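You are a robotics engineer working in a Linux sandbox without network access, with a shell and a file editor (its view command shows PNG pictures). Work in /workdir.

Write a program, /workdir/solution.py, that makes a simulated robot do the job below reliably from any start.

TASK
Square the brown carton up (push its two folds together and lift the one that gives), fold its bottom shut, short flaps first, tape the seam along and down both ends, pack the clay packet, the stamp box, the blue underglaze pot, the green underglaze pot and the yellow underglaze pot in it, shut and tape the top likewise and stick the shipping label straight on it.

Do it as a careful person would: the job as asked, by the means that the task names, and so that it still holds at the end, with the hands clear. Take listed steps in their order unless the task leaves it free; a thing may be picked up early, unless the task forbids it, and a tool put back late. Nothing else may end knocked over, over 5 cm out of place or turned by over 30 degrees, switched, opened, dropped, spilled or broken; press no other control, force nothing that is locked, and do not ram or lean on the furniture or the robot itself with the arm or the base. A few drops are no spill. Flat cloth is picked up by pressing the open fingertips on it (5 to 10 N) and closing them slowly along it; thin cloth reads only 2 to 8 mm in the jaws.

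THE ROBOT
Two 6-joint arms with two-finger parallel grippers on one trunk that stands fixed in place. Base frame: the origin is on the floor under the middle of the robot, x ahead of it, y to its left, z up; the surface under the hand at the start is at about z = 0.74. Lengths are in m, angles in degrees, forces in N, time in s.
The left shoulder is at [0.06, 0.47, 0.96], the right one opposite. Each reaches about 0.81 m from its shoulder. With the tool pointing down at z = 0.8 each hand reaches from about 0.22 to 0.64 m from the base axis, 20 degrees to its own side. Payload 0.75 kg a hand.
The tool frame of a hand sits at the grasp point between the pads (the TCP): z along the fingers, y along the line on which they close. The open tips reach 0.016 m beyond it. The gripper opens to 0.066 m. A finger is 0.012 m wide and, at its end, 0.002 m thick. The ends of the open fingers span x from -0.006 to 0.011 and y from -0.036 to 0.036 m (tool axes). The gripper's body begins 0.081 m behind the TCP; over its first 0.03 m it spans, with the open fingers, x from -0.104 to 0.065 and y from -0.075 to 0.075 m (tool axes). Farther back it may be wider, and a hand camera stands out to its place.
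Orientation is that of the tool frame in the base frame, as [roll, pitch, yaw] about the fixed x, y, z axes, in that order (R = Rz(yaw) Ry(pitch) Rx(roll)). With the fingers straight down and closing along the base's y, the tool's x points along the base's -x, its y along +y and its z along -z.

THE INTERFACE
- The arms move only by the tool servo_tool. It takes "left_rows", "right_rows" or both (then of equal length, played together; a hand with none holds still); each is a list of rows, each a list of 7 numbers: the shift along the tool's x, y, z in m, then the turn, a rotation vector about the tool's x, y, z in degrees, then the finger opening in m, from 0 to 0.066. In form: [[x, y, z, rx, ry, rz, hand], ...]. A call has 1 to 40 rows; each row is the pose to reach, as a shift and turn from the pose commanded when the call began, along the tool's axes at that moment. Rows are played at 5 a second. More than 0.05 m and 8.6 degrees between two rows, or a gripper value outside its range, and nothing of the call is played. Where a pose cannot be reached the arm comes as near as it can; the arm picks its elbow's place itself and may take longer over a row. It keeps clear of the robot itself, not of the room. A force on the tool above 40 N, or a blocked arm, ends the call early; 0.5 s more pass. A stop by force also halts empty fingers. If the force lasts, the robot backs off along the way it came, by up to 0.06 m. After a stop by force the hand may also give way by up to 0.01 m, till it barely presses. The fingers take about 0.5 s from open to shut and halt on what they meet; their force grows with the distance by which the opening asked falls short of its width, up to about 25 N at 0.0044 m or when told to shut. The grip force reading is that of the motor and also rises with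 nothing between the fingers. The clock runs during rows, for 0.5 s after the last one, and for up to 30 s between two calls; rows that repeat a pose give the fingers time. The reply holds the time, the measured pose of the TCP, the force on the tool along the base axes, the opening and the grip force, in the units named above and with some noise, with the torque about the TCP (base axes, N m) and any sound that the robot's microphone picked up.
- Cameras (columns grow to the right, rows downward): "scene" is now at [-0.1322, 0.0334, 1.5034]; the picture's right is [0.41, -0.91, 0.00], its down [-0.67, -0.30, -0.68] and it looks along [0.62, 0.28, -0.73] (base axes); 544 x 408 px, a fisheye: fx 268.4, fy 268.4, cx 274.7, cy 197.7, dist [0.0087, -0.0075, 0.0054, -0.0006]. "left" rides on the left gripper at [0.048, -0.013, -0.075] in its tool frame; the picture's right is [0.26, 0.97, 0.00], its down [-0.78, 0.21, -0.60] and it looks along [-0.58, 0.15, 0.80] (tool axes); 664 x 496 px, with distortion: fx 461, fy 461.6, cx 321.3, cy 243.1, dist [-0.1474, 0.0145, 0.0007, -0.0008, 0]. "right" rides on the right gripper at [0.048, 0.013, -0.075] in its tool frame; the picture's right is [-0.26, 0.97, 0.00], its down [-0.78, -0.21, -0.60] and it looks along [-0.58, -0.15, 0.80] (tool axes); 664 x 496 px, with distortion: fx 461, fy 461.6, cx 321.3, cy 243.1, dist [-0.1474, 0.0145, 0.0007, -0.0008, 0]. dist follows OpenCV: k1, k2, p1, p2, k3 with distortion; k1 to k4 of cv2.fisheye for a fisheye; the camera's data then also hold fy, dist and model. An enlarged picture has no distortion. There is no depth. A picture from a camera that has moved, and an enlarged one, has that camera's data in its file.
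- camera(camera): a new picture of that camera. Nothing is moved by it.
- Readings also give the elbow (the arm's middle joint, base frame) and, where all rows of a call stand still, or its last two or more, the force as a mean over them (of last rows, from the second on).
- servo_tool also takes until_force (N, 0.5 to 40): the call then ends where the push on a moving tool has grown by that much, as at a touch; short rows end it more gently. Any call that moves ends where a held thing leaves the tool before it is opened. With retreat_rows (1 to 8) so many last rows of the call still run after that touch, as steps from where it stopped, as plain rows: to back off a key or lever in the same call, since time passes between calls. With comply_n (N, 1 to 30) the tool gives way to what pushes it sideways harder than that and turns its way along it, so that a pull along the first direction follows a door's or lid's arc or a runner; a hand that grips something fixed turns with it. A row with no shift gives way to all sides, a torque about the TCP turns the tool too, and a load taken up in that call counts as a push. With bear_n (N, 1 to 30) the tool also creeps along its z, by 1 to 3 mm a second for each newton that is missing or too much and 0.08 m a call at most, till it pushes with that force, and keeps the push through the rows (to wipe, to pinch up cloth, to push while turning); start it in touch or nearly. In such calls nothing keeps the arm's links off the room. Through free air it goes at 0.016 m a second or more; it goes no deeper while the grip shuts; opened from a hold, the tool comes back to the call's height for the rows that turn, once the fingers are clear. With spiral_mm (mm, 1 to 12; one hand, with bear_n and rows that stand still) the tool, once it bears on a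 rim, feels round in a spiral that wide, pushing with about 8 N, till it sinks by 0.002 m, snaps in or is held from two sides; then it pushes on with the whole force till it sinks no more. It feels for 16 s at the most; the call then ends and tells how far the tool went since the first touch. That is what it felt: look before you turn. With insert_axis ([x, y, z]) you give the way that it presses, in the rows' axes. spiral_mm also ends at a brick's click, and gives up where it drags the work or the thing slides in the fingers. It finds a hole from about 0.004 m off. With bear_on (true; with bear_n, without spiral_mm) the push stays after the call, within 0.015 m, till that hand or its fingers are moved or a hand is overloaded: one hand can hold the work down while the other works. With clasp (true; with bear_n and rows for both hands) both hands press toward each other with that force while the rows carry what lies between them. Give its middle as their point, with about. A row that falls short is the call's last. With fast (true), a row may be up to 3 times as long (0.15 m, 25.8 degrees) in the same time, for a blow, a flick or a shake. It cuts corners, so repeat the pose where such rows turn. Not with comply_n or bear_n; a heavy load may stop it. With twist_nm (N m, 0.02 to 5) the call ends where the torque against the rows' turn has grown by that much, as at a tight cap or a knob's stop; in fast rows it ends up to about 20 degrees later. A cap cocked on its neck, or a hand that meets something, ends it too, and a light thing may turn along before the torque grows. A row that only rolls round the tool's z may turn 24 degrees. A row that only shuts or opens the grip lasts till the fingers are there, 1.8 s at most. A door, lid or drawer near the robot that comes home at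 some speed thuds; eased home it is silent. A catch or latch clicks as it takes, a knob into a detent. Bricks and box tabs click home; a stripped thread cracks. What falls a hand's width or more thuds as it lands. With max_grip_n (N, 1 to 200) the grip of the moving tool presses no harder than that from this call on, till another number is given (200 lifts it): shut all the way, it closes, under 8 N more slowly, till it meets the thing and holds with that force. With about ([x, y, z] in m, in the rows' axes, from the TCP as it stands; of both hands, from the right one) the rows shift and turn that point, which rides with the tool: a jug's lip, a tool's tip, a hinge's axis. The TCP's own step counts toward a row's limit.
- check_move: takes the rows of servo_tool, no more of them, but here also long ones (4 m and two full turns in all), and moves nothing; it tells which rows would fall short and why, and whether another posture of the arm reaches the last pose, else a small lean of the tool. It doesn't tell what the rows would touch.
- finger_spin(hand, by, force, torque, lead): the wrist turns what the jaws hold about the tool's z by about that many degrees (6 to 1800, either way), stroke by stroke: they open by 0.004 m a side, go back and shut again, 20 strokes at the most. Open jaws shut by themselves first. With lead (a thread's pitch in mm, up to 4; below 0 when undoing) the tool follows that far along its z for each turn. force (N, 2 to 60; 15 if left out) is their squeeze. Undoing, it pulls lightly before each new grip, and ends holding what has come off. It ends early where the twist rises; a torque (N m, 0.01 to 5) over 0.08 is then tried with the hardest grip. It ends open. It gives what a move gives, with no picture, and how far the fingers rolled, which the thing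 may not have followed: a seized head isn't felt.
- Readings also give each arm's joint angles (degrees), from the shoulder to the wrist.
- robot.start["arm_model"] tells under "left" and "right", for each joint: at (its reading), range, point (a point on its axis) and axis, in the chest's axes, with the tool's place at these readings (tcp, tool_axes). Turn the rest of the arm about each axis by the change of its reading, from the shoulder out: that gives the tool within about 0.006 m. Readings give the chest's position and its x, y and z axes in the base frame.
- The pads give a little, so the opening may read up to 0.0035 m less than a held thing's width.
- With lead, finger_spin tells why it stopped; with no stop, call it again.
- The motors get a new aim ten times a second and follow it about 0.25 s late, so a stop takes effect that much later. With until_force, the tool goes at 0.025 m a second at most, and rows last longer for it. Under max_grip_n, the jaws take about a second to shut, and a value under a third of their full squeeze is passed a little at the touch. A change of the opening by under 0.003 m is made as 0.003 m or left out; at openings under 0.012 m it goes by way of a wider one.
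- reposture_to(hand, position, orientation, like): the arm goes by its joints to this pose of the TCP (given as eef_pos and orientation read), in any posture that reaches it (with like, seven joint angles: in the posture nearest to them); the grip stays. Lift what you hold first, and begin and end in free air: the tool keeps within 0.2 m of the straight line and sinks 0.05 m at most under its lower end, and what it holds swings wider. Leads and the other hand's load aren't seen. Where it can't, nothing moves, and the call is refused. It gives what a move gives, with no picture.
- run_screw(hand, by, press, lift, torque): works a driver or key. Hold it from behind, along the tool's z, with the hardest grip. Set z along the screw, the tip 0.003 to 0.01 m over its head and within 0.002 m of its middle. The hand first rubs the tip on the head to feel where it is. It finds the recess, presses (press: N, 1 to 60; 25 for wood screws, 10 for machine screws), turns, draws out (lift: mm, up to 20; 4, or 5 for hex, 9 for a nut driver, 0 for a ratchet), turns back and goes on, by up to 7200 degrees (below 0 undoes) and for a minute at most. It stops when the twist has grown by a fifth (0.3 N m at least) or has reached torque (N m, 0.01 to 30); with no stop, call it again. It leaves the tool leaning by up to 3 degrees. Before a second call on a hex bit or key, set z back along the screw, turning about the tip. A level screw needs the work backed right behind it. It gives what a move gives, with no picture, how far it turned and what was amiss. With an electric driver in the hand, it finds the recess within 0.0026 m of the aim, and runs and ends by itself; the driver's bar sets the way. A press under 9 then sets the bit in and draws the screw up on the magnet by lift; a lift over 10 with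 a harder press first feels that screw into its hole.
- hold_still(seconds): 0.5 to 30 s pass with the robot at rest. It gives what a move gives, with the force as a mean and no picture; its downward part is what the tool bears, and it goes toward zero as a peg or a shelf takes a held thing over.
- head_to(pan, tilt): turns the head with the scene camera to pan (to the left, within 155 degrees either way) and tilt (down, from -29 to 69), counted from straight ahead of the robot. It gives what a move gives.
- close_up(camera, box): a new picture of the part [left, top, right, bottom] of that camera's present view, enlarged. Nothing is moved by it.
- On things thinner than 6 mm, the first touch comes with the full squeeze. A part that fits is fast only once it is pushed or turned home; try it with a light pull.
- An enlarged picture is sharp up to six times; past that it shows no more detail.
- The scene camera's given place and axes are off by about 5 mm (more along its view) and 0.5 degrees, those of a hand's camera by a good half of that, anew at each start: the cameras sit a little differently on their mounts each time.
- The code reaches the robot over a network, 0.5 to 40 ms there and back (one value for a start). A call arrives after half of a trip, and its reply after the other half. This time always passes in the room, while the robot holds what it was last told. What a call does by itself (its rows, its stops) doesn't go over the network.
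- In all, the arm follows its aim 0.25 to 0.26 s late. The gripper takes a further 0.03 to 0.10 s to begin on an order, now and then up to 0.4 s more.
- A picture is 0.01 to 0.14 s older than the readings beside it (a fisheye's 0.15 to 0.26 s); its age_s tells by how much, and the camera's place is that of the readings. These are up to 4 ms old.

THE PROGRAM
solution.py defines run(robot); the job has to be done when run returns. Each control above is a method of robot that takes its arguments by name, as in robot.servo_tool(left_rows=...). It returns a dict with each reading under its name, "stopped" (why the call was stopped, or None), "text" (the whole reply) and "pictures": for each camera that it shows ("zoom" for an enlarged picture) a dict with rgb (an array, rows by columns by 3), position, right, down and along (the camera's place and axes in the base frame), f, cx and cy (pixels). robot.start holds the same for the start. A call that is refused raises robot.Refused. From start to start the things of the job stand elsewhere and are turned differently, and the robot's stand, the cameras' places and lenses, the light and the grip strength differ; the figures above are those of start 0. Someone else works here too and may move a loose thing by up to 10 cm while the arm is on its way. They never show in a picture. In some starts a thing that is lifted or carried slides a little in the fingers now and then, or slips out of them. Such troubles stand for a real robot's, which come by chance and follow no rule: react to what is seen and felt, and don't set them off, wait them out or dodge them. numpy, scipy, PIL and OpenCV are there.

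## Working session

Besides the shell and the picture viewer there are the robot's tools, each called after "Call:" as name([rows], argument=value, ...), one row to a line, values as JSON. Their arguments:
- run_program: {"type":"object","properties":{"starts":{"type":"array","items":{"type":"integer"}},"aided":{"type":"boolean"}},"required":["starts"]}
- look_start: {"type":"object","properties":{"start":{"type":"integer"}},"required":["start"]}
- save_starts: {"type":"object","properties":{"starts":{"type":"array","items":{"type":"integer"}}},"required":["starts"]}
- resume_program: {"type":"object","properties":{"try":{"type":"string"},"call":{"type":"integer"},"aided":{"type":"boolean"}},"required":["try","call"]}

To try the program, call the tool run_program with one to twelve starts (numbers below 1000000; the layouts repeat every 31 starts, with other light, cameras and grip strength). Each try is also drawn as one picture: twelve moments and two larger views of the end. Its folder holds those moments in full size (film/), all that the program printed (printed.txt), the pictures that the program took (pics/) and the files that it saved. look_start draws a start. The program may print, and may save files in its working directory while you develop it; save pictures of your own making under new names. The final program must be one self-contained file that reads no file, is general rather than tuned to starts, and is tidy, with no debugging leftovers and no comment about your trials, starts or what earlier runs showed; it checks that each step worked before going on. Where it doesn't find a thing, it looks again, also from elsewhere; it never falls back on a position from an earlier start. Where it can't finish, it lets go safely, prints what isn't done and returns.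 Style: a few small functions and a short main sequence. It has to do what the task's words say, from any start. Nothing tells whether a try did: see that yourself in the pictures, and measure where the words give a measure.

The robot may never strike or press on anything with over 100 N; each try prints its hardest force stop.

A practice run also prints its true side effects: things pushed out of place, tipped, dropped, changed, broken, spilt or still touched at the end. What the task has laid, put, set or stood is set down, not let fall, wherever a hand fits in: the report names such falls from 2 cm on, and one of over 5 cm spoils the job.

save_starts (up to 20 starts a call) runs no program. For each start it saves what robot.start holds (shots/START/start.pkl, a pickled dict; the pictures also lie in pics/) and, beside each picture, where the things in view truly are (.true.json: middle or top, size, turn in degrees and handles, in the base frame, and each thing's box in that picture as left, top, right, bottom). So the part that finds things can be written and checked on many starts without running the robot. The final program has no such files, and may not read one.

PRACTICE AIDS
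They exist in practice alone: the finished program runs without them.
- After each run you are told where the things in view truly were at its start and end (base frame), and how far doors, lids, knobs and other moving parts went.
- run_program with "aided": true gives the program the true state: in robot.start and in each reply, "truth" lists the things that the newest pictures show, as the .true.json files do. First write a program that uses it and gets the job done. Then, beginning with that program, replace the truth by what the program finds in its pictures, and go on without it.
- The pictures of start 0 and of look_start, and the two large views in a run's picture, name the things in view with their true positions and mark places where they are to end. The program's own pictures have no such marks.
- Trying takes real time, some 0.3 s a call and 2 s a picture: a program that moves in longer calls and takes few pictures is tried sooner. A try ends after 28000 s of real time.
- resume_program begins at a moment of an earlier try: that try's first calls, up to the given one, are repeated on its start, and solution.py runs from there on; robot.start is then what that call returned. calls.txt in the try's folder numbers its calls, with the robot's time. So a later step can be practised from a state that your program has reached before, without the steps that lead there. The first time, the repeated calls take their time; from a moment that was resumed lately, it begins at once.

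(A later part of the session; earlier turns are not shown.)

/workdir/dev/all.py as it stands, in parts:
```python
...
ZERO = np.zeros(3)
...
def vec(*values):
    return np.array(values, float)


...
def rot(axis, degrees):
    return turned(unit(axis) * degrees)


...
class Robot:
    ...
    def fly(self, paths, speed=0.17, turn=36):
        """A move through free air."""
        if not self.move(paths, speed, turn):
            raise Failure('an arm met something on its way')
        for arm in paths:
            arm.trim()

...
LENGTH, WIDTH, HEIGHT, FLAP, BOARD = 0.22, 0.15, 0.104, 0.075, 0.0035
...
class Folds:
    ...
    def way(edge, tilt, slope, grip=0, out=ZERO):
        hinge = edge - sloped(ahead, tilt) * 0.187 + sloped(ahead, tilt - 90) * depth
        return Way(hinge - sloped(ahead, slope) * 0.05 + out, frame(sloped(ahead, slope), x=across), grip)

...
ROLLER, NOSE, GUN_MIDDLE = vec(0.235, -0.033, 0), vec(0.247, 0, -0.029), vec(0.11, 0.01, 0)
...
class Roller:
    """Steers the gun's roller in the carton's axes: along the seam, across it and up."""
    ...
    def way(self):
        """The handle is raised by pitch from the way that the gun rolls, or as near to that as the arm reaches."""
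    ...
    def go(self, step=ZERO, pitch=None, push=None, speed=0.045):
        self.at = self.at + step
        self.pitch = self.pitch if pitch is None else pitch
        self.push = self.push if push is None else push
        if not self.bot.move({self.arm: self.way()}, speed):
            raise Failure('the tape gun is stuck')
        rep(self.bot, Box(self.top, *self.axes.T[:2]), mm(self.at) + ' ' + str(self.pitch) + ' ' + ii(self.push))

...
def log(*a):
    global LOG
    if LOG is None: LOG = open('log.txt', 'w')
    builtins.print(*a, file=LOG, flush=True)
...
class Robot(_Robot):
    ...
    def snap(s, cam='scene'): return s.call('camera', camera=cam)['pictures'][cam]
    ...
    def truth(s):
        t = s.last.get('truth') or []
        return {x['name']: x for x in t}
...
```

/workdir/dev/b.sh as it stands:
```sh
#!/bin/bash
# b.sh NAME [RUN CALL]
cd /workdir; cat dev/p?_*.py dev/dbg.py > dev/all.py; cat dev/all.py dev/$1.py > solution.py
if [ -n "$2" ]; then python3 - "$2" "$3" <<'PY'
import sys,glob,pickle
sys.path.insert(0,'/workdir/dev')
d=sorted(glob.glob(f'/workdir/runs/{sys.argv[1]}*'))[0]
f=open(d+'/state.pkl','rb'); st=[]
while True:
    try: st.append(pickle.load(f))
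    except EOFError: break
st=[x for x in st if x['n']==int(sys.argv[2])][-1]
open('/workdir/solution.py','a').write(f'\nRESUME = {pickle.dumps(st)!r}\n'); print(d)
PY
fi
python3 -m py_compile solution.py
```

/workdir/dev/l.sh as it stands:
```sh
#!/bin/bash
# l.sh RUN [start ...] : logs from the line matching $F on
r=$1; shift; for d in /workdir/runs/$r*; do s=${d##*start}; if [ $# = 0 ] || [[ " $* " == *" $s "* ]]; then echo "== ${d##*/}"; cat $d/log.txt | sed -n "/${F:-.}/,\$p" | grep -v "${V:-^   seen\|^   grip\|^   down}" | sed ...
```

```bash
cd /workdir; cat dev/p5_items.py; cat dev/m.py; cat dev/e20.py; cat dev/e21.py
```

```text
# ---------------------------------------------------------------- the goods

CARRY_HEIGHT, PARKED = TABLE + 0.14, 0.345

# The way of each just over the carton's floor (along the seam, across it); it pushes the one before to the end wall.
# The flat goods lie at the ends, so that the short flaps have room to fold in.
PACKING = {'stamp box': [(-0.042, 0.004)], 'clay packet': [(0.028, 0.004), (-0.028, 0.004), (0.05, 0.004)],
           'yellow pot': [(-0.018, 0.004), (0.034, 0.004), (-0.016, 0.004), (-0.016, 0.047)],
           'blue pot': [(-0.004, -0.025), (-0.016, -0.047)], 'green pot': [(0.02, 0.001)]}


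# Points on the outside of the open hand (tool axes): the fingers, the rail and the two cameras.
HAND_POINTS = np.array([(x, y * side, z) for side in (1, -1) for x, y, z in (
    (0, 0.036, 0.016), (0, 0.046, -0.012), (0, 0.056, -0.04), (0.02, 0.075, -0.07), (-0.02, 0.075, -0.07), (0.065, 0.025, -0.063), (-0.104, 0.025, -0.096))])

# How a hand takes one of the goods: its closing line turned from the good's width, its lean about that line, and its roll.
Grasp = namedtuple('Grasp', 'arm twist lean roll')


def grasp_way(grasp, name, place, grip=None):
    toward = azimuth(place.p - grasp.arm.shoulder)
    closing = heading(toward + 90 + wrap(place.yaw + grasp.twist - toward - 90, 180))
    R = rot(closing, grasp.lean) @ rot(np.cross(Z, closing), grasp.roll) @ frame(-Z, closing)
    return Way(level(place.p, TABLE + GOODS[name].grasp), R, grip)


def within_reach(arm, way):
    return arm.reaches(way) and arm.reaches(way._replace(p=level(way.p, CARRY_HEIGHT)))


def choose_grasp(bench, name, arms):
    """The most upright grasp that is within reach and keeps clear of the neighbours."""
    place, blocks, pot = bench.goods[name], bench.blocks(name), name.endswith('pot')

    def awkwardness(g):
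        return abs(g.lean) + 3 * abs(g.roll) + (0 if pot else 1.5 * abs(g.twist)) + 35 * arms.index(g.arm)

    options = product(arms, range(-90, 90, 15) if pot else range(-16, 17, 8), range(-40, 41, 5), [0] if pot else range(-16, 17, 4))
    best, lowest = None, np.inf
    for grasp in sorted(map(Grasp._make, options), key=awkwardness):
        if awkwardness(grasp) > lowest:
            break
        way = grasp_way(grasp, name, place)
        if within_reach(grasp.arm, way):
            cost = awkwardness(grasp) + 3000 * max(0, 0.012 - clearance(way.p + HAND_POINTS @ way.R.T, blocks)) + 2 * abs(way.R[0, 1])
            if cost < lowest:
                best, lowest = grasp, cost
    if best is None:
        raise Failure(f'the {name} is out of reach')
    return best


def travel(bot, arm, way, height):
    """Up to that height, and on it to over way."""
    if arm.goal.p[2] < height - 0.005:
        bot.fly({arm: arm.touch(level(arm.goal.p, height) + arm.goal.R @ Z * TIP, arm.goal.R)})
    bot.swing({arm: way._replace(p=level(way.p, height))})


def holds(arm, name):
    return -0.008 < arm.width - GOODS[name].width < 0.005


def try_pick(bot, bench, name, grasp, height):
    """Look at the good from close by, take it and lift it."""
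    arm, kind, place = grasp.arm, GOODS[name], bench.goods[name]
    way = grasp_way(grasp, name, place, OPEN)
    travel(bot, arm, way, height)
    bot.fly({arm: Way(way.p - way.R @ vec(-0.012, 0, 0.04) + Z * abs(way.R[2, 0]) * 0.03)})
    seen = fit_good(bot.picture(arm), name, [place], 0.02, 10)
    log('   seen', name, grasp[1:], seen and (mm(seen.p - place.p), round(seen.yaw - place.yaw), round(seen.score, 2)))
    if not seen:
        return False
    way = Way(level(seen.p, way.p[2]), rot(Z, seen.yaw - place.yaw) @ way.R)
    bot.fly({arm: way._replace(p=way.p - way.R @ Z * 0.04)}, 0.1)
    if not bot.move({arm: way}, 0.06) or norm(arm.p - way.p) > 0.009:
        log('   off', arm)
        return False
    bot.move({arm: [Way(grip=0)] * 6}, max_grip_n=18)
    log('   grip', name, arm.width)
    if not holds(arm, name):
        return False
    arm.hold(kind.weight, ZERO, ZERO)
    drawn = way.p - way.R @ Z * 0.04
    return bot.move({arm: [Way(drawn), Way(level(drawn, height))]}, 0.12) and holds(arm, name)


def let_go(bot, arm, opening, height):
    arm.hold(0, ZERO, ZERO)
    bot.move({arm: [Way(grip=opening)] * 3}, max_grip_n=200)
    bot.fly({arm: arm.touch(level(arm.goal.p, height) + arm.goal.R @ Z * TIP, arm.goal.R, None, ZERO)}, 0.12)


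def pick(bot, bench, name, arms, height):
    for _ in range(4):
        grasp = choose_grasp(bench, name, arms)
        if try_pick(bot, bench, name, grasp, height):
            return grasp
        let_go(bot, grasp.arm, OPEN, height)
        bot.rest(grasp.arm)
        bench.see_good(name)
    raise Failure(f'the {name} cannot be picked up')


def set_down(bot, arm, name, point, height):
    for _ in range(3):
        if bot.move({arm: Way(point - Z * 0.002)}, 0.04, until_force=14) or arm.p[2] < point[2] + 0.013:
            break
    log('   down', arm)
    let_go(bot, arm, GOODS[name].width + 0.008, height)


def parking_spots(bench):
    """Along the near edge, to the left of where the carton will be handled."""
    for y in (0.54, 0.45, 0.36):
        near = max(0.275, bench.near + (0.035 if y < bench.left + 0.04 else -0.08))
        far = bench.near + (0.25 if y < bench.left + 0.12 else 0.19 if y < bench.left + 0.2 else 0.13)
        yield from (vec(x, y, TABLE) for x in np.arange(near, far, 0.01))


def handover_spots(bench):
    """Beside the flat carton, the nearest to the left arm first."""
    spots = [vec(x, y, TABLE) for x in np.arange(bench.near + 0.05, 0.56, 0.02) for y in np.arange(-0.14, 0.16, 0.02)]
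    flat = Block(bench.flat.p, bench.flat.yaw, 0.38, 0.26, 0.01)
    return sorted((p for p in spots if clearance(p, [flat]) > 0.05), key=lambda p: norm(p - bench.bot.left.shoulder))


def choose_spot(bench, name, grasp, held):
    """A free spot, and the waypoint that stands the good on it."""
    arm, kind, blocks = grasp.arm, GOODS[name], bench.blocks(name)
    room = np.array([(x * 0.053, y * (kind.length / 2 + 0.015), 0.01) for x, y in product(np.linspace(-1, 1, 7), repeat=2)])
    upright = rot(held[:, 1] * (1, 1, 0), grasp.lean) @ frame(-Z, held[:, 1])
    parking = product((90, -90, 0, 180), parking_spots(bench)) if arm.sign > 0 else []
    nearer = ((azimuth(held[:, 1]) + turn, spot) for spot in handover_spots(bench) for turn in (0, 20, -20, 40, -40))
    for yaw, spot in chain(parking, nearer):
        way = Way(level(spot, TABLE + kind.grasp), rot(Z, yaw - azimuth(held[:, 1])) @ upright)
        if within_reach(arm, way) and clearance(spot + room @ rot(Z, -yaw), blocks) > 0:
            return Place(spot, yaw), way
    raise Failure(f'there is no room for the {name}')


def shift(bot, bench, name):
    """Carry one of the goods to a parking spot, or with the right hand to where the left one reaches it."""
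    grasp = pick(bot, bench, name, bot.arms, CARRY_HEIGHT)
    arm = grasp.arm
    place, way = choose_spot(bench, name, grasp, arm.goal.R)
    travel(bot, arm, way, CARRY_HEIGHT)
    bot.fly({arm: Way(way.p + Z * 0.02)}, 0.1)
    set_down(bot, arm, name, way.p, CARRY_HEIGHT)
    bench.goods[name] = place
    if place.p[1] < PARKED:
        bot.rest(arm)
        bench.see_good(name)


def clear_the_table(bot, bench):
    """Stand the goods aside, the nearest to the left arm first."""
    for _ in range(12):
        waiting = [name for name, place in bench.goods.items() if place.p[1] < PARKED]
        if not waiting:
            return
        shift(bot, bench, min(waiting, key=lambda name: norm(bench.goods[name].p - bot.left.shoulder)))
    raise Failure('the goods cannot be stood aside')


def pack(bot, bench, name, box):
    left, height = bot.left, box.top[2] + 0.12
    bench.see_good(name)
    pick(bot, bench, name, [left], height)
    path = [level(box.top + box.t * t + box.s * s, TABLE + 0.01 + GOODS[name].grasp) for t, s in PACKING[name]]
    travel(bot, left, Way(path[0], frame(-Z, x=-box.s if PACKING[name][0][1] > 0 else box.s)), height)
    bot.fly({left: Way(path[0] + Z * 0.07)}, 0.12)
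    bot.move({left: [Way(point + Z * 0.02) for point in path]}, 0.05)
    log('   in', left)
    set_down(bot, left, name, path[-1], height)
    del bench.goods[name]


def pack_all(bot, bench):
    pinch_short_flaps(bot, [bot.right], bench.see_box(-58, -50), 50)
    for name in PACKING:
        pack(bot, bench, name, bench.see_box(-58, -50, free=()))
    let_go_of_short_flaps(bot, [bot.right], bench.box, 50)
#!/usr/bin/env python3
# montage: m.py RUN [cols] [size] [filter...]  -> tmp/m.png
import sys,glob,cv2,numpy as np,os
run=sys.argv[1]
cv2.imwrite('/workdir/tmp/m.png',np.zeros((8,8,3),np.uint8))
d=sorted(glob.glob(f'/workdir/runs/{run}*'),key=os.path.getmtime)[-1] if run!='-' else sorted(glob.glob('/workdir/runs/*'),key=os.path.getmtime)[-1]
cols=int(sys.argv[2]) if len(sys.argv)>2 else 3
S=int(sys.argv[3]) if len(sys.argv)>3 else 500
fs=[f for f in sorted(glob.glob(d+'/pics/*.png')) if not os.path.basename(f).startswith('000')]
fl=sys.argv[4:]
def ok(f):
    b=os.path.basename(f); n=int(b.split('_')[0])
    if not fl: return 'scene' not in b
    nums=[x for x in fl if x[0].isdigit()]; cams=[x for x in fl if not x[0].isdigit()]
    a=not nums or any((int(x.split('-')[0])<=n<=int(x.split('-')[-1])) for x in nums)
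    return a and (any(c in b for c in cams) if cams else True)
ims=[]
for f in fs:
    if not ok(f): continue
    i=cv2.imread(f); k=S/max(i.shape[:2]); i=cv2.resize(i,None,fx=k,fy=k,interpolation=cv2.INTER_AREA if k<1 else cv2.INTER_CUBIC)
    cv2.putText(i,os.path.basename(f)[:-4],(4,16),0,0.55,(0,255,255),2); ims.append(i)
H=max(i.shape[0] for i in ims)
ims=[np.pad(i,((0,H-i.shape[0]),(0,S-i.shape[1]),(0,0))) for i in ims]
while len(ims)%cols: ims.append(ims[0]*0)
cv2.imwrite('/workdir/tmp/m.png',np.vstack([np.hstack(ims[r:r+cols]) for r in range(0,len(ims),cols)]))
print(d,len(ims))
def main(b):
    b.quiet=True; B=b.bench
    fold_long_flaps(b, B.see_box((-14,-14), 92))
    hold_long_flaps(b, B.see_box((55, 90), 90, free=()))
    b.snap(); b.st(B.box,'held'); log('## tape',b.n)
    tape(b,B)
def main(b):
    b.quiet=True; B=b.bench; box=B.box._replace(top=B.box.top+Z*BOARD); R=b.right
    r=Roller(b,box); r.held=r.held._replace(R=rot(Y,-14)@r.held.R); r.at,r.pitch=vec(-.16,0,-.04),108
    ax=r.axes.copy()
    for be,tw in ((108,0),(108,6),(108,-6),(125,0),(140,0)):
        log('--',be,tw); r.axes=ax
        r.at=vec(-.15,0,-.045); r.go(pitch=be,push=ZERO)
        r.held=GUN_GRIP._replace(R=rot(X,tw)@rot(Y,-14)@GUN_GRIP.R,p=rot(X,tw)@(GUN_GRIP.p-ROLLER)+ROLLER)
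        r.at=vec(-.125,0,-.045); r.go(push=X*4); r.go(push=X*7); log('  ',R.force,b.last.get('right_finger_force'))
        r.go(Z*.015)
        if 'rip' in b.heard: break
```

```bash
cd /workdir; ls runs | tail -8; ls runs/085_start7/pics | grep zoom; ls runs/084_start7/pics | grep zoom; ls runs/083_start7*/pics | grep zoom;  python3 dev/m.py 085 3 560 zoom
```

```text
078_start7
079_start7
080_start7
081_start7
082_start7
083_start7
084_start7
085_start7
175_zoom.json
175_zoom.png
176_zoom.json
176_zoom.png
206_zoom.json
206_zoom.png
213_zoom.json
213_zoom.png
217_zoom.json
217_zoom.png
227_zoom.json
227_zoom.png
229_zoom.json
229_zoom.png
156_zoom.json
156_zoom.png
161_zoom.json
161_zoom.png
164_zoom.json
164_zoom.png
170_zoom.json
170_zoom.png
174_zoom.json
174_zoom.png
182_zoom.json
182_zoom.png
187_zoom.json
187_zoom.png
191_zoom.json
191_zoom.png
201_zoom.json
201_zoom.png
203_zoom.json
203_zoom.png
/workdir/runs/085_start7 9ls: cannot access 'runs/083_start7*/pics': No such file or directory
```

View /workdir/tmp/m.png

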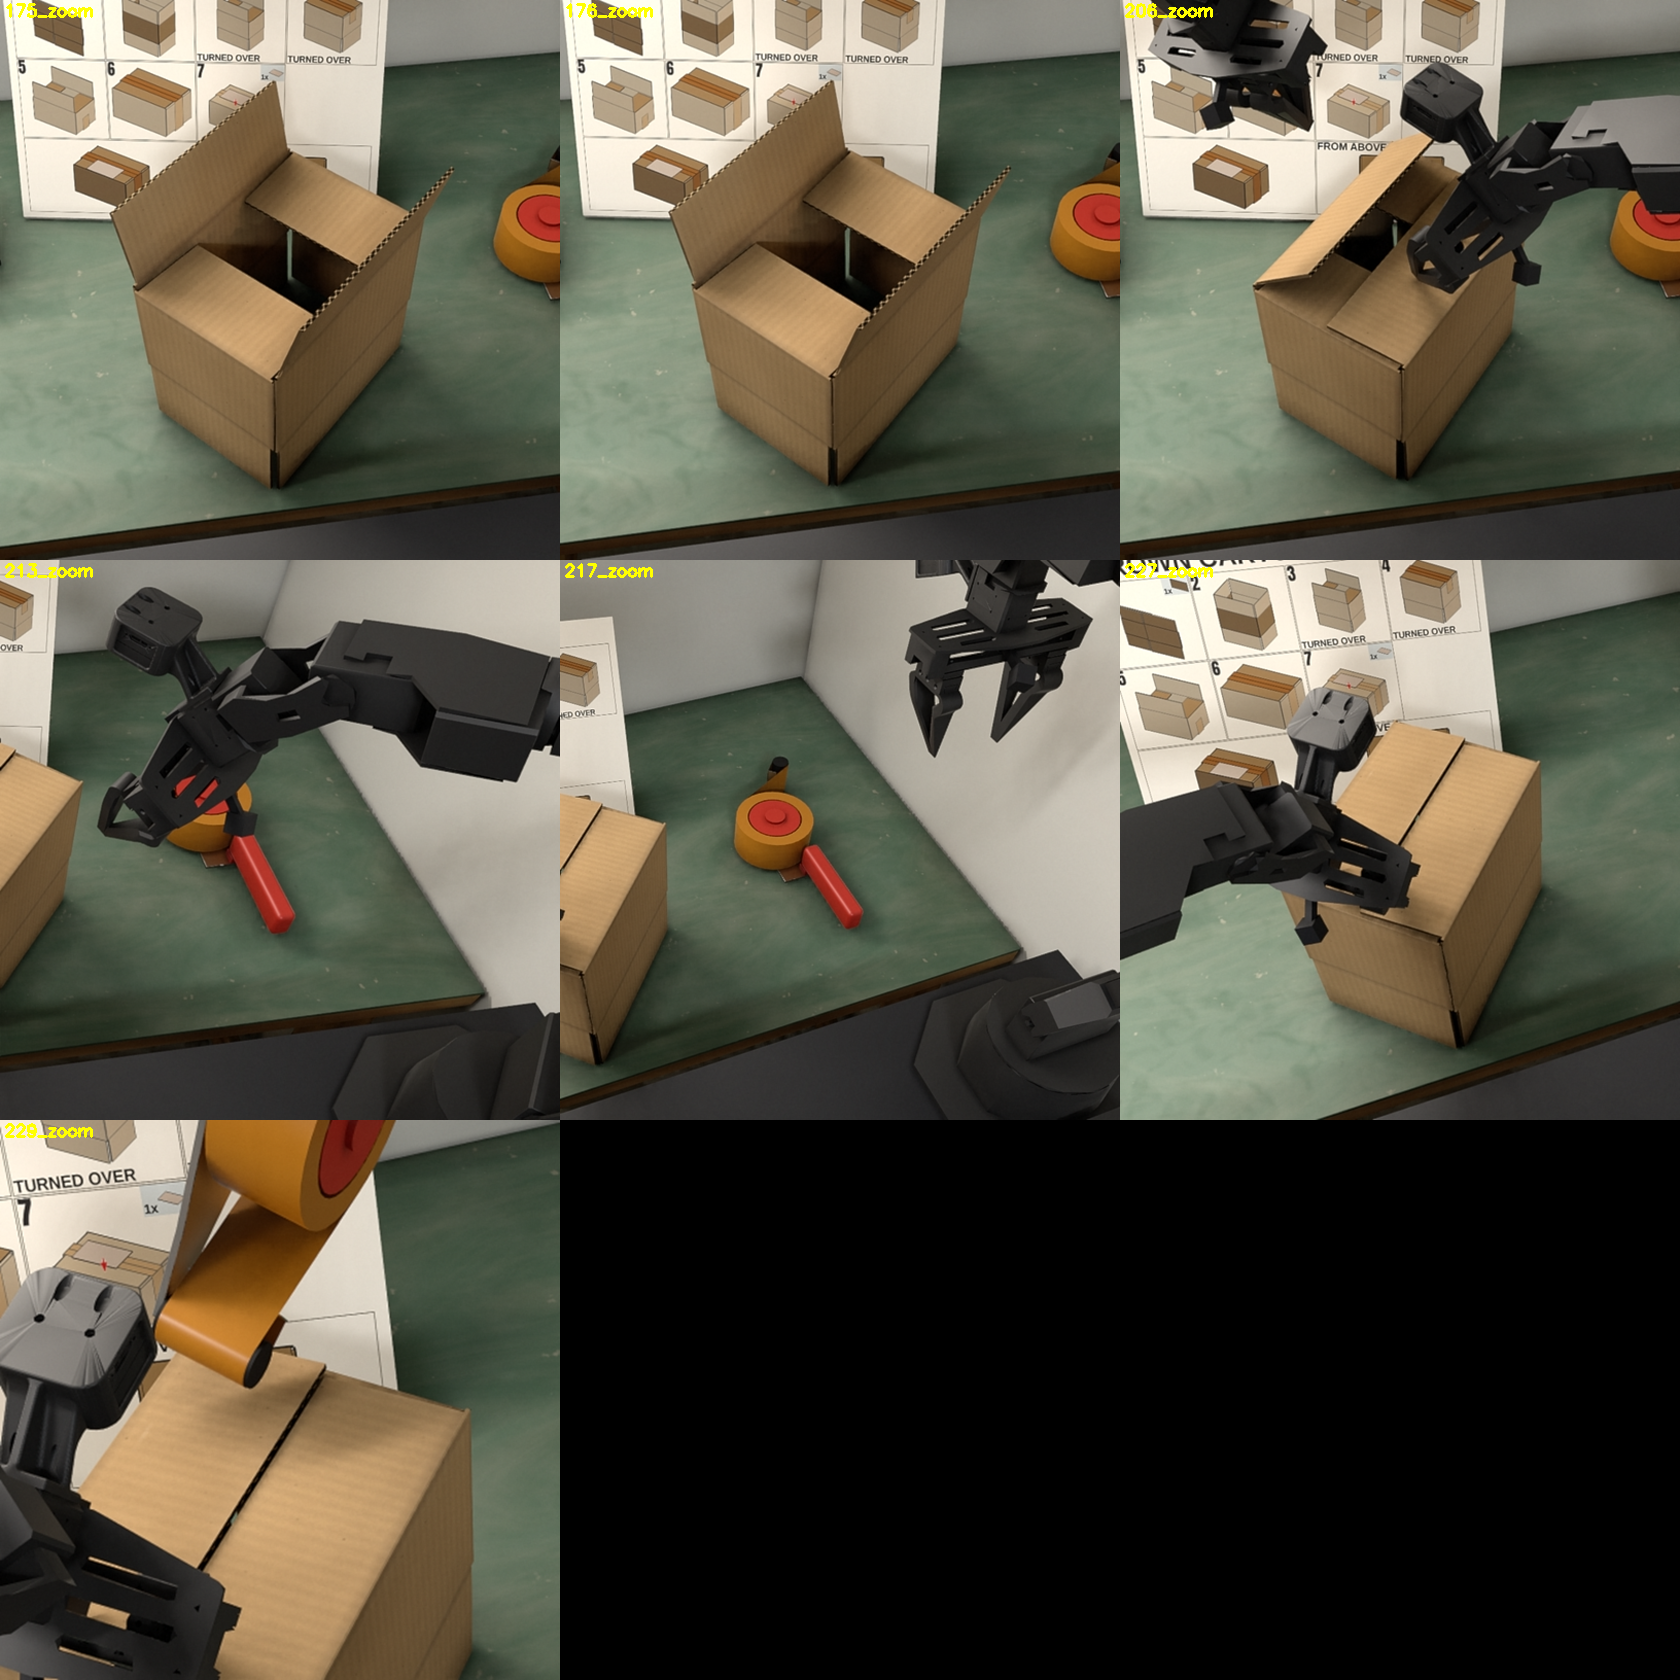

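```bash
cd /workdir; F='## tape' W=170 dev/l.sh 085; F='## tape' W=170 dev/l.sh 084 | head -30; F='--' W=170 dev/l.sh 083 | head -30; cat dev/x10_ok.py | head -50
```

```text
== 085_start7
## tape 175
   gun 398,-441,769 1 0,0,0 -11
   gun grip R p431,-446,766 e-1,1,-1 r0,0,0 f-2,1,3 w25 |
   score 0.114 92,94,91,92
189 box 400,-91,927 139 skew -3 err 1,1 -1,0 92,94,91,92 bb=88 fb=90 lb=96 rb=96
straighten 50 50
-70,0,50 100 0,0,0 true -67,1,37 be 102 read -73,5,49 w 217 l:112,-8,-60
-155,0,50 115 0,0,0 true -149,4,36 be 110 read -158,8,45 w 217 l:112,-8,-60
-150,0,-42 125 0,0,0 true -139,4,-50 be 127 read -151,8,-45 w 217 l:112,-8,-60
   ! 196 tape>roll_tape>anchor>go heard: rip
-126,0,-42 125 6,0,0 true -125,8,-68 be 123 read -123,11,-49 w 227 l:112,-8,-60
-126,0,-18 125 6,0,0 true -125,9,-45 be 122 read -120,11,-23 w 230 l:112,-8,-60
-150,0,-42 125 0,0,0 true -147,15,-57 be 125 read -153,11,-45 w 220 l:112,-8,-60
-126,0,-42 125 8,0,0 true -125,17,-70 be 122 read -122,12,-48 w 230 l:112,-8,-60
-126,0,-18 125 8,0,0 true -125,16,-50 be 122 read -119,11,-25 w 232 l:112,-8,-60
-150,0,-42 125 0,0,0 true -150,24,-61 be 123 read -154,10,-44 w 222 l:112,-8,-60
-126,0,-42 125 10,0,0 true -124,23,-73 be 122 read -119,13,-48 w 238 l:112,-8,-60
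-126,0,-18 125 10,0,0 true -124,22,-52 be 121 read -116,13,-24 w 240 l:112,-8,-60
FAILURE the tape does not take [('main', 1647), ('tape', 1325), ('roll_tape', 1283), ('anchor', 1260)]
== 084_start7
## tape 151
   gun 398,-441,769 1 0,0,0 -11
   gun grip R p433,-446,765 e0,1,-2 r0,0,1 f2,0,6 w25 |
   score 0.065 91,92,88,93
165 box 427,-54,927 133 skew -4 err 1,2 0,-2 91,92,88,93 bb=90 lb=94 rb=96
straighten 49 51
-70,0,50 100 0,0,0 true -67,4,38 be 101 read -69,8,50 w 217 l:111,-9,-60
-155,0,50 115 0,0,0 true -155,7,38 be 112 read -159,14,49 w 217 l:111,-10,-60
-150,0,-42 125 0,0,0 true -143,13,-47 be 126 read -153,16,-42 w 217 l:111,-10,-60
-126,0,-42 125 6,0,0 true -125,11,-67 be 122 read -123,16,-50 w 227 l:111,-9,-60
-126,0,-18 125 6,0,0 true -126,10,-46 be 121 read -119,13,-24 w 230 l:111,-9,-60
-150,0,-42 125 0,0,0 true -148,19,-55 be 124 read -153,15,-43 w 220 l:111,-10,-60
-126,0,-42 125 8,0,0 true -127,22,-70 be 122 read -121,17,-48 w 230 l:111,-9,-60
-126,0,-18 125 8,0,0 true -127,18,-48 be 121 read -119,15,-23 w 232 l:111,-9,-60
-150,0,-42 125 0,0,0 true -149,26,-58 be 123 read -152,16,-44 w 220 l:111,-9,-60
-126,0,-42 125 10,0,0 true -125,26,-73 be 121 read -117,17,-47 w 240 l:111,-9,-60
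-126,0,-18 125 10,0,0 true -125,22,-49 be 121 read -115,15,-21 w 240 l:111,-9,-60
FAILURE the tape does not take [('main', 1645), ('tape', 1322), ('roll_tape', 1280), ('anchor', 1257)]
== 083_start7
-- 108 0
-150,0,-45 108 true -142,6,-60 be 110 read -151,10,-51 w 0.0217 l:111,-5,-60 lb=105 rb=97
-125,0,-45 108 true -127,8,-66 be 107 read -125,10,-50 w 0.022 l:110,-5,-60 lb=105 rb=97
-125,0,-45 108 true -126,12,-72 be 105 read -114,8,-50 w 0.023 l:110,-5,-60 lb=105 rb=97
   [ 5.5 -2.7 -5.3] 29.0
   ! 174 go heard: rip
-125,0,-30 108 true -126,9,-58 be 104 read -113,7,-35 w 0.023 l:110,-5,-60 lb=105 rb=97
def main(b):
    L,R=b.arms; b.look(-12,48); box=box_at(vec(.398,-.076,.931),139); b.mem['box']=tuple(box); t=box.t
    b.quiet=True; rep(b,box,'start')
    def go(tt,z,be,ft,fz,sp=.04): b.move({R:[gw(box,tt,z,be,t*ft+Z*fz,-.004)]},sp); rep(b,box,(tt,z,be))
    go(-.122,-.05,112,6,0); go(-.122,-.0,110,6,1); go(-.122,.02,106,3,1); go(-.116,.032,102,2,1); go(-.106,.032,100,1,0); go(-.106,.018,100,0,-8); b.zoom(box.top-t*.1,.1)
    go(-.085,.018,95,2,-8); go(-.085,.03,95,0,0); go(-.06,.03,90,0,0); go(-.06,.018,90,0,-8); go(-.05,.018,88,2,-8);  go(-.05,.03,88,0,0); go(-.015,.03,85,0,0); go(-.015,.018,85,0,-8); go(0,.018,80,2,-8)
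    RL=frame(sloped(heading(-80),50),x=-X)
    b.fly({L:[Way(push=ZERO),Way(L.goal.p+Z*.03+t*.02),Way(L.goal.p+Z*.05+t*.06+box.s*.12),L.touch(box.top+box.s*.2+Z*.05,RL,0)]}); rep(b,box,'left off'); b.zoom(box.top-t*.05,.13)
    go(.05,.018,60,2,-7); go(.09,.018,40,2,-6)
    b.fly({L:L.touch(box.top-t*.02+Z*.04,RL)}); b.move({L:L.touch(box.top-t*.02+Z*.003,RL,0,-Z*12)},.04); rep(b,box,'L')
    go(.11,.02,28,2,-5); go(.118,.018,22,0,-4); go(.124,.012,20,-3,-3); go(.126,0,20,-6,-2); go(.126,-.02,20,-6,-2); go(.126,-.04,20,-6,-2)
    for be in(28,36,44,52): go(.126,-.04,be,-5,0)
    go(.17,-.03,50,0,0); go(.17,.06,70,0,0); b.move({L:[Way(push=ZERO),Way(L.goal.p+Z*.03)]}); b.fly({R:Way(R.goal.p-box.s*.25+Z*.05),L:Way(L.goal.p+Z*.1+Y*.15,push=ZERO)}); b.zoom(box.top,.17); b.zoom(box.top+t*.11,.1); b.angles()
```

```bash
cd /workdir; for r in 046 047 048 061 063 064 065; do echo == $r; cat runs/$r*/log.txt | grep -A1 -B1 'heard' | cut -c1-130 | head -24; done; tail -25 runs/085_start7/printed.txt | cut -c1-300
```

```text
== 046
start true -127,18,-51 be 111 read -122,10,-51 w 0.0217 f -9,6,-4 l:109,1,-60 bb=85 fb=90 ft=4 lb=94 lt=0 lw=89 rb=94
   ! 95 heard: rip
(-0.122, -0.045, 112) true -128,11,-55 be 110 read -112,-2,-48 w 0.0224 f -9,7,-3 l:109,1,-60 bb=85 fb=90 ft=4 lb=94 lt=0 lw=89 rb
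   ! 96 heard: rip
(-0.122, -0.02, 112) true -127,11,-30 be 109 read -108,-2,-20 w 0.0228 f -6,1,-8 l:110,0,-60 bb=85 fb=90 ft=4 lb=94 lt=0 lw=89 rb=
   ! 97 heard: rip
(-0.122, 0.005, 110) true -125,11,-2 be 108 read -107,-2,6 w 0.0228 f -6,2,-6 l:110,0,-60 bb=85 fb=90 ft=4 lb=94 lt=0 lw=89 rb=94
--
(-0.09, 0.02, 95) true -120,10,9 be 90 read -103,-8,10 w 0.0226 f -7,6,0 l:110,0,-60 bb=85 fb=90 ft=4 lb=94 lt=0 lw=89 rb=94
   ! 103 heard: rip, rip
(-0.04, 0.02, 85) true -44,6,16 be 86 read -48,-5,16 w 0.0219 f -1,3,0 l:114,-3,-60 bb=87 bt=-3 fb=91 lb=94 lt=0 lw=91 rb=94
   ! 105 heard: snap, rip, rip
(0, 0.02, 80) true 27,1,15 be 85 read 13,-7,16 w 0.0217 f -1,-1,-3 l:114,-3,-60 bb=87 bt=-3 fb=91 lb=94 lt=0 lw=91 rb=94
left off true 28,3,14 be 85 read 15,-5,15 w 0.0217 f 0,0,0 l:121,0,-60 bb=87 bt=-1 fb=90 lb=94 lw=91 rb=94
   ! 107 heard: rip, rip
(0.05, 0.02, 65) true 75,4,14 be 70 read 60,-1,21 w 0.0217 f -3,-5,1 l:121,0,-60 bb=87 bt=-1 fb=90 lb=94 lw=91 rb=94
   ! 108 heard: rip
(0.09, 0.02, 50) true 100,6,13 be 52 read 96,-1,23 w 0.0217 f -4,-3,2 l:121,0,-60 bb=87 bt=-1 fb=90 lb=94 lw=91 rb=94
   ! 109 heard: rip
L true 104,-8,13 be 52 read 101,-2,21 w 0.0219 f -3,-2,2 l:120,1,-60 r:-103,-13,-60 bb=87 bt=0 fb=90 lb=94 lw=91 rb=94
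--
(0.126, -0.045, 35) true 138,-5,-72 be 41 read 124,-5,-49 w 0.0222 f 4,0,-2 l:120,1,-60 r:-103,-14,-60 bb=87 bt=0 fb=90 lb=94 lw=9
   ! 117 heard: snap
(0.126, -0.045, 42) true 139,-6,-74 be 48 read 117,-5,-49 w 0.0226 f 9,7,-4 l:120,1,-60 r:-103,-14,-60 bb=87 bt=0 fb=90 lb=94 lw=9
== 047
start true -127,18,-51 be 111 read -122,10,-51 w 0.0217 f -9,6,-4 l:109,1,-60 bb=85 fb=90 ft=4 lb=94 lt=0 lw=89 rb=94
   ! 95 heard: rip
(-0.122, -0.05, 112) true -128,9,-60 be 110 read -112,-2,-52 w 0.0224 f -9,7,-3 l:109,1,-60 bb=85 fb=90 ft=4 lb=94 lt=0 lw=89 rb=9
   ! 96 heard: rip
(-0.122, -0.0, 110) true -124,12,-7 be 109 read -110,-2,-1 w 0.0226 f -6,1,-8 l:110,0,-60 bb=85 fb=90 ft=4 lb=94 lt=0 lw=89 rb=94
--
(-0.106, 0.032, 100) true -102,12,29 be 101 read -98,-3,29 w 0.0219 f -5,7,-2 l:110,0,-60 bb=85 fb=90 ft=4 lb=94 lt=0 lw=89 rb=94
   ! 100 heard: rip
(-0.106, 0.018, 100) true -104,6,11 be 100 read -106,-6,9 w 0.0217 f -3,4,4 l:111,-1,-60 bb=90 fb=90 ft=4 lb=94 lt=0 lw=88 rb=94
   ! 102 heard: rip
(-0.085, 0.018, 95) true -71,8,11 be 98 read -74,-6,8 w 0.0217 f -3,5,3 l:111,-1,-60 bb=90 bt=-2 fb=90 lb=95 lt=0 lw=88 rb=94
--
(-0.06, 0.03, 90) true -53,9,30 be 92 read -59,-4,27 w 0.0217 f -3,7,-1 l:111,-1,-60 bb=90 bt=-2 fb=90 lb=95 lt=0 lw=88 rb=94
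   ! 105 heard: rip
(-0.06, 0.018, 90) true -57,5,10 be 91 read -60,-8,9 w 0.0217 f -1,5,3 l:111,-1,-60 bb=89 bt=-2 fb=90 lb=95 lt=0 lw=88 rb=94
   ! 106 heard: rip
(-0.05, 0.018, 88) true -33,8,11 be 91 read -39,-6,8 w 0.0217 f -3,4,3 l:111,-1,-60 bb=89 bt=-2 fb=90 lb=95 lt=0 lw=88 rb=94
--
(-0.015, 0.03, 85) true -4,10,29 be 88 read -14,-4,27 w 0.0217 f -2,8,-2 l:111,-1,-60 bb=89 bt=-2 fb=90 lb=95 lt=0 lw=88 rb=94
   ! 109 heard: rip
(-0.015, 0.018, 85) true -6,5,10 be 87 read -15,-8,9 w 0.0217 f -1,5,4 l:111,-1,-60 bb=89 bt=-2 fb=90 lb=95 lt=0 lw=88 rb=94
   ! 110 heard: rip
(0, 0.018, 80) true 24,4,11 be 84 read 13,-8,10 w 0.0217 f 0,-1,1 l:111,-1,-60 bb=89 bt=-2 fb=90 lb=95 lt=0 lw=88 rb=94
left off true 24,5,11 be 84 read 13,-8,10 w 0.0217 f -1,-1,1 l:111,1,-60 r:-113,7,-60 bb=90 bt=-1 fb=90 lb=95 lw=88 rb=94
== 048
-16
   ! 90 heard: rip
(-0.122, -0.045, 108, 6) true -127,9,-54 be 106 read -112,0,-47 w 0.0224 l:109,9,-60 bb=85 bt=-2 fb=90 lb=94 lt=0 lw=89 rb=94
   ! 91 heard: rip, rip
(-0.106, 0.018, 100, 0, 8) true -104,6,11 be 100 read -105,-3,10 w 0.0217 l:110,8,-60 bb=89 bt=-2 fb=90 lb=94 lt=0 lw=88 rb=94
   ! 92 heard: rip, rip, rip
(-0.01, 0.018, 82, 2, 8) true 13,5,11 be 86 read 3,-4,10 w 0.0217 l:110,8,-60 bb=89 bt=-2 fb=90 lb=94 lt=0 lw=88 rb=94
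   ! 94 heard: rip, rip, rip, rip, rip
(0.085, 0.018, 44, 2, 6) true 95,7,9 be 46 read 93,1,16 w 0.0219 l:110,11,-60 r:-114,17,-60 bb=89 bt=0 fb=90 lb=94 lw=88 rb=94
   ! 97 heard: rip
(0.126, -0.036, 26, -6, 2) true 125,8,-59 be 29 read 119,-1,-40 w 0.0219 l:110,11,-60 r:-114,17,-60 bb=89 bt=0 fb=90 lb=94 lw=88 r
   ! 98 heard: snap
(0.126, -0.036, 58, -5) true 133,7,-55 be 62 read 109,-1,-39 w 0.0222 l:108,11,-60 r:-115,16,-60 bb=89 bt=0 fb=90 lb=94 lw=88 rb=9
== 061
(-0.106, 0.018, 100, 0, 8) true -126,14,-9 be 97 read -121,-11,-3 w 0.0219 l:109,12,-57 r:-114,3,-57 bt=90 fb=90 ft=79 lt=90 lw=87
   ! 313 heard: rip
(-0.01, 0.018, 82, 2, 8) true -124,-4,-1 be 63 read -71,-11,-1 w 0.0295 l:109,12,-57 r:-114,3,-57 bt=90 fb=90 ft=79 lt=90 lw=87 rb
   ! 315 heard: snap
(0.085, 0.018, 44, 2, 6) true 105,-33,-26 be 50 read 102,-8,-5 w 0.0217 l:118,215,-57 r:-20,39,-57 bt=53 fb=90 ft=7 lt=88 lw=87 rb
== 063
-145,-14,-40 108 true -147,3,-50 be 109 read -144,-12,-44 w 0.0217 l:109,-1,-57
   ! 315 heard: rip
-144,-14,-40 108 true -129,6,-48 be 110 read -122,-11,-41 w 0.0219 l:109,-1,-57
--
-112,-14,-40 108 true -128,7,-56 be 104 read -105,-11,-40 w 0.023 l:109,-1,-57
   ! 318 heard: snap, rip
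-105,-14,-40 108 true -127,10,-59 be 103 read -100,-11,-41 w 0.0236 l:109,-1,-57
-100,-14,-40 108 true -128,8,-58 be 102 read -99,-9,-40 w 0.0236 l:109,-1,-57
   ! 320 heard: snap, rip
-100,-14,-15 108 true -128,9,-37 be 101 read -97,-11,-18 w 0.0239 l:109,-1,-57
--
-100,-14,-1 108 true -129,7,-22 be 101 read -96,-11,-4 w 0.0239 l:109,-1,-57
   ! 323 heard: rip
-100,-14,6 108 true -128,7,-15 be 101 read -96,-11,3 w 0.0241 l:109,-1,-57
--
-100,-14,20 108 true -128,10,0 be 101 read -96,-11,17 w 0.0241 l:109,-1,-57
   ! 326 heard: rip
-100,-14,27 108 true -70,7,28 be 113 read -71,-9,34 w 0.0217 l:109,-1,-57
-82,-14,27 102 true -70,2,16 be 104 read -69,-15,22 w 0.0217 l:109,-1,-57
   ! 328 heard: rip
-82,-14,22 102 true -69,1,16 be 105 read -76,-13,19 w 0.0219 l:109,-1,-57
-82,-14,19 102 true -70,2,15 be 105 read -78,-12,18 w 0.022 l:109,-1,-57
   ! 332 heard: rip, rip, rip
18,-15,19 82 true 47,11,16 be 88 read 26,-10,22 w 0.022 l:109,-1,-57
== 064
== 065
```

```bash
cd /workdir; cat > dev/e22.py <<'E'
def main(b):
    b.quiet=True; B=b.bench; box=B.box._replace(top=B.box.top+Z*BOARD); R=b.right
    r=Roller(b,box); H=r.held._replace(R=rot(Y,-14)@r.held.R); r.held=H; r.at,r.pitch=vec(-.07,0,.05),100
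    b.fly({R:r.way()},.12); r.go(vec(-.09,0,0),110,speed=.12)
    global rep; rep0=rep
    for be,tw in ((110,0),(110,7),(110,-7),(122,0),(122,7),(122,-7),(100,0)):
        rep=lambda *a:0
        r.held=H._replace(R=rot(X,tw)@H.R,p=rot(X,tw)@(H.p-ROLLER)+ROLLER); R.lever=r.held.R.T@(ROLLER-r.held.p)
        r.at=vec(-.15,0,-.045); r.go(pitch=be,push=ZERO,speed=.1)
        log('--',be,tw); rep=rep0
        r.at=vec(-.128,0,-.04); r.go(push=X*4); r.go(Z*.03,push=X*5)
        rep=lambda *a:0
        r.go(-X*.06,push=ZERO,speed=.1)
    b.snap(); log([k for k in b.truth()])
E
dev/b.sh e22 085_start7 189
```

```text
/workdir/runs/085_start7
```

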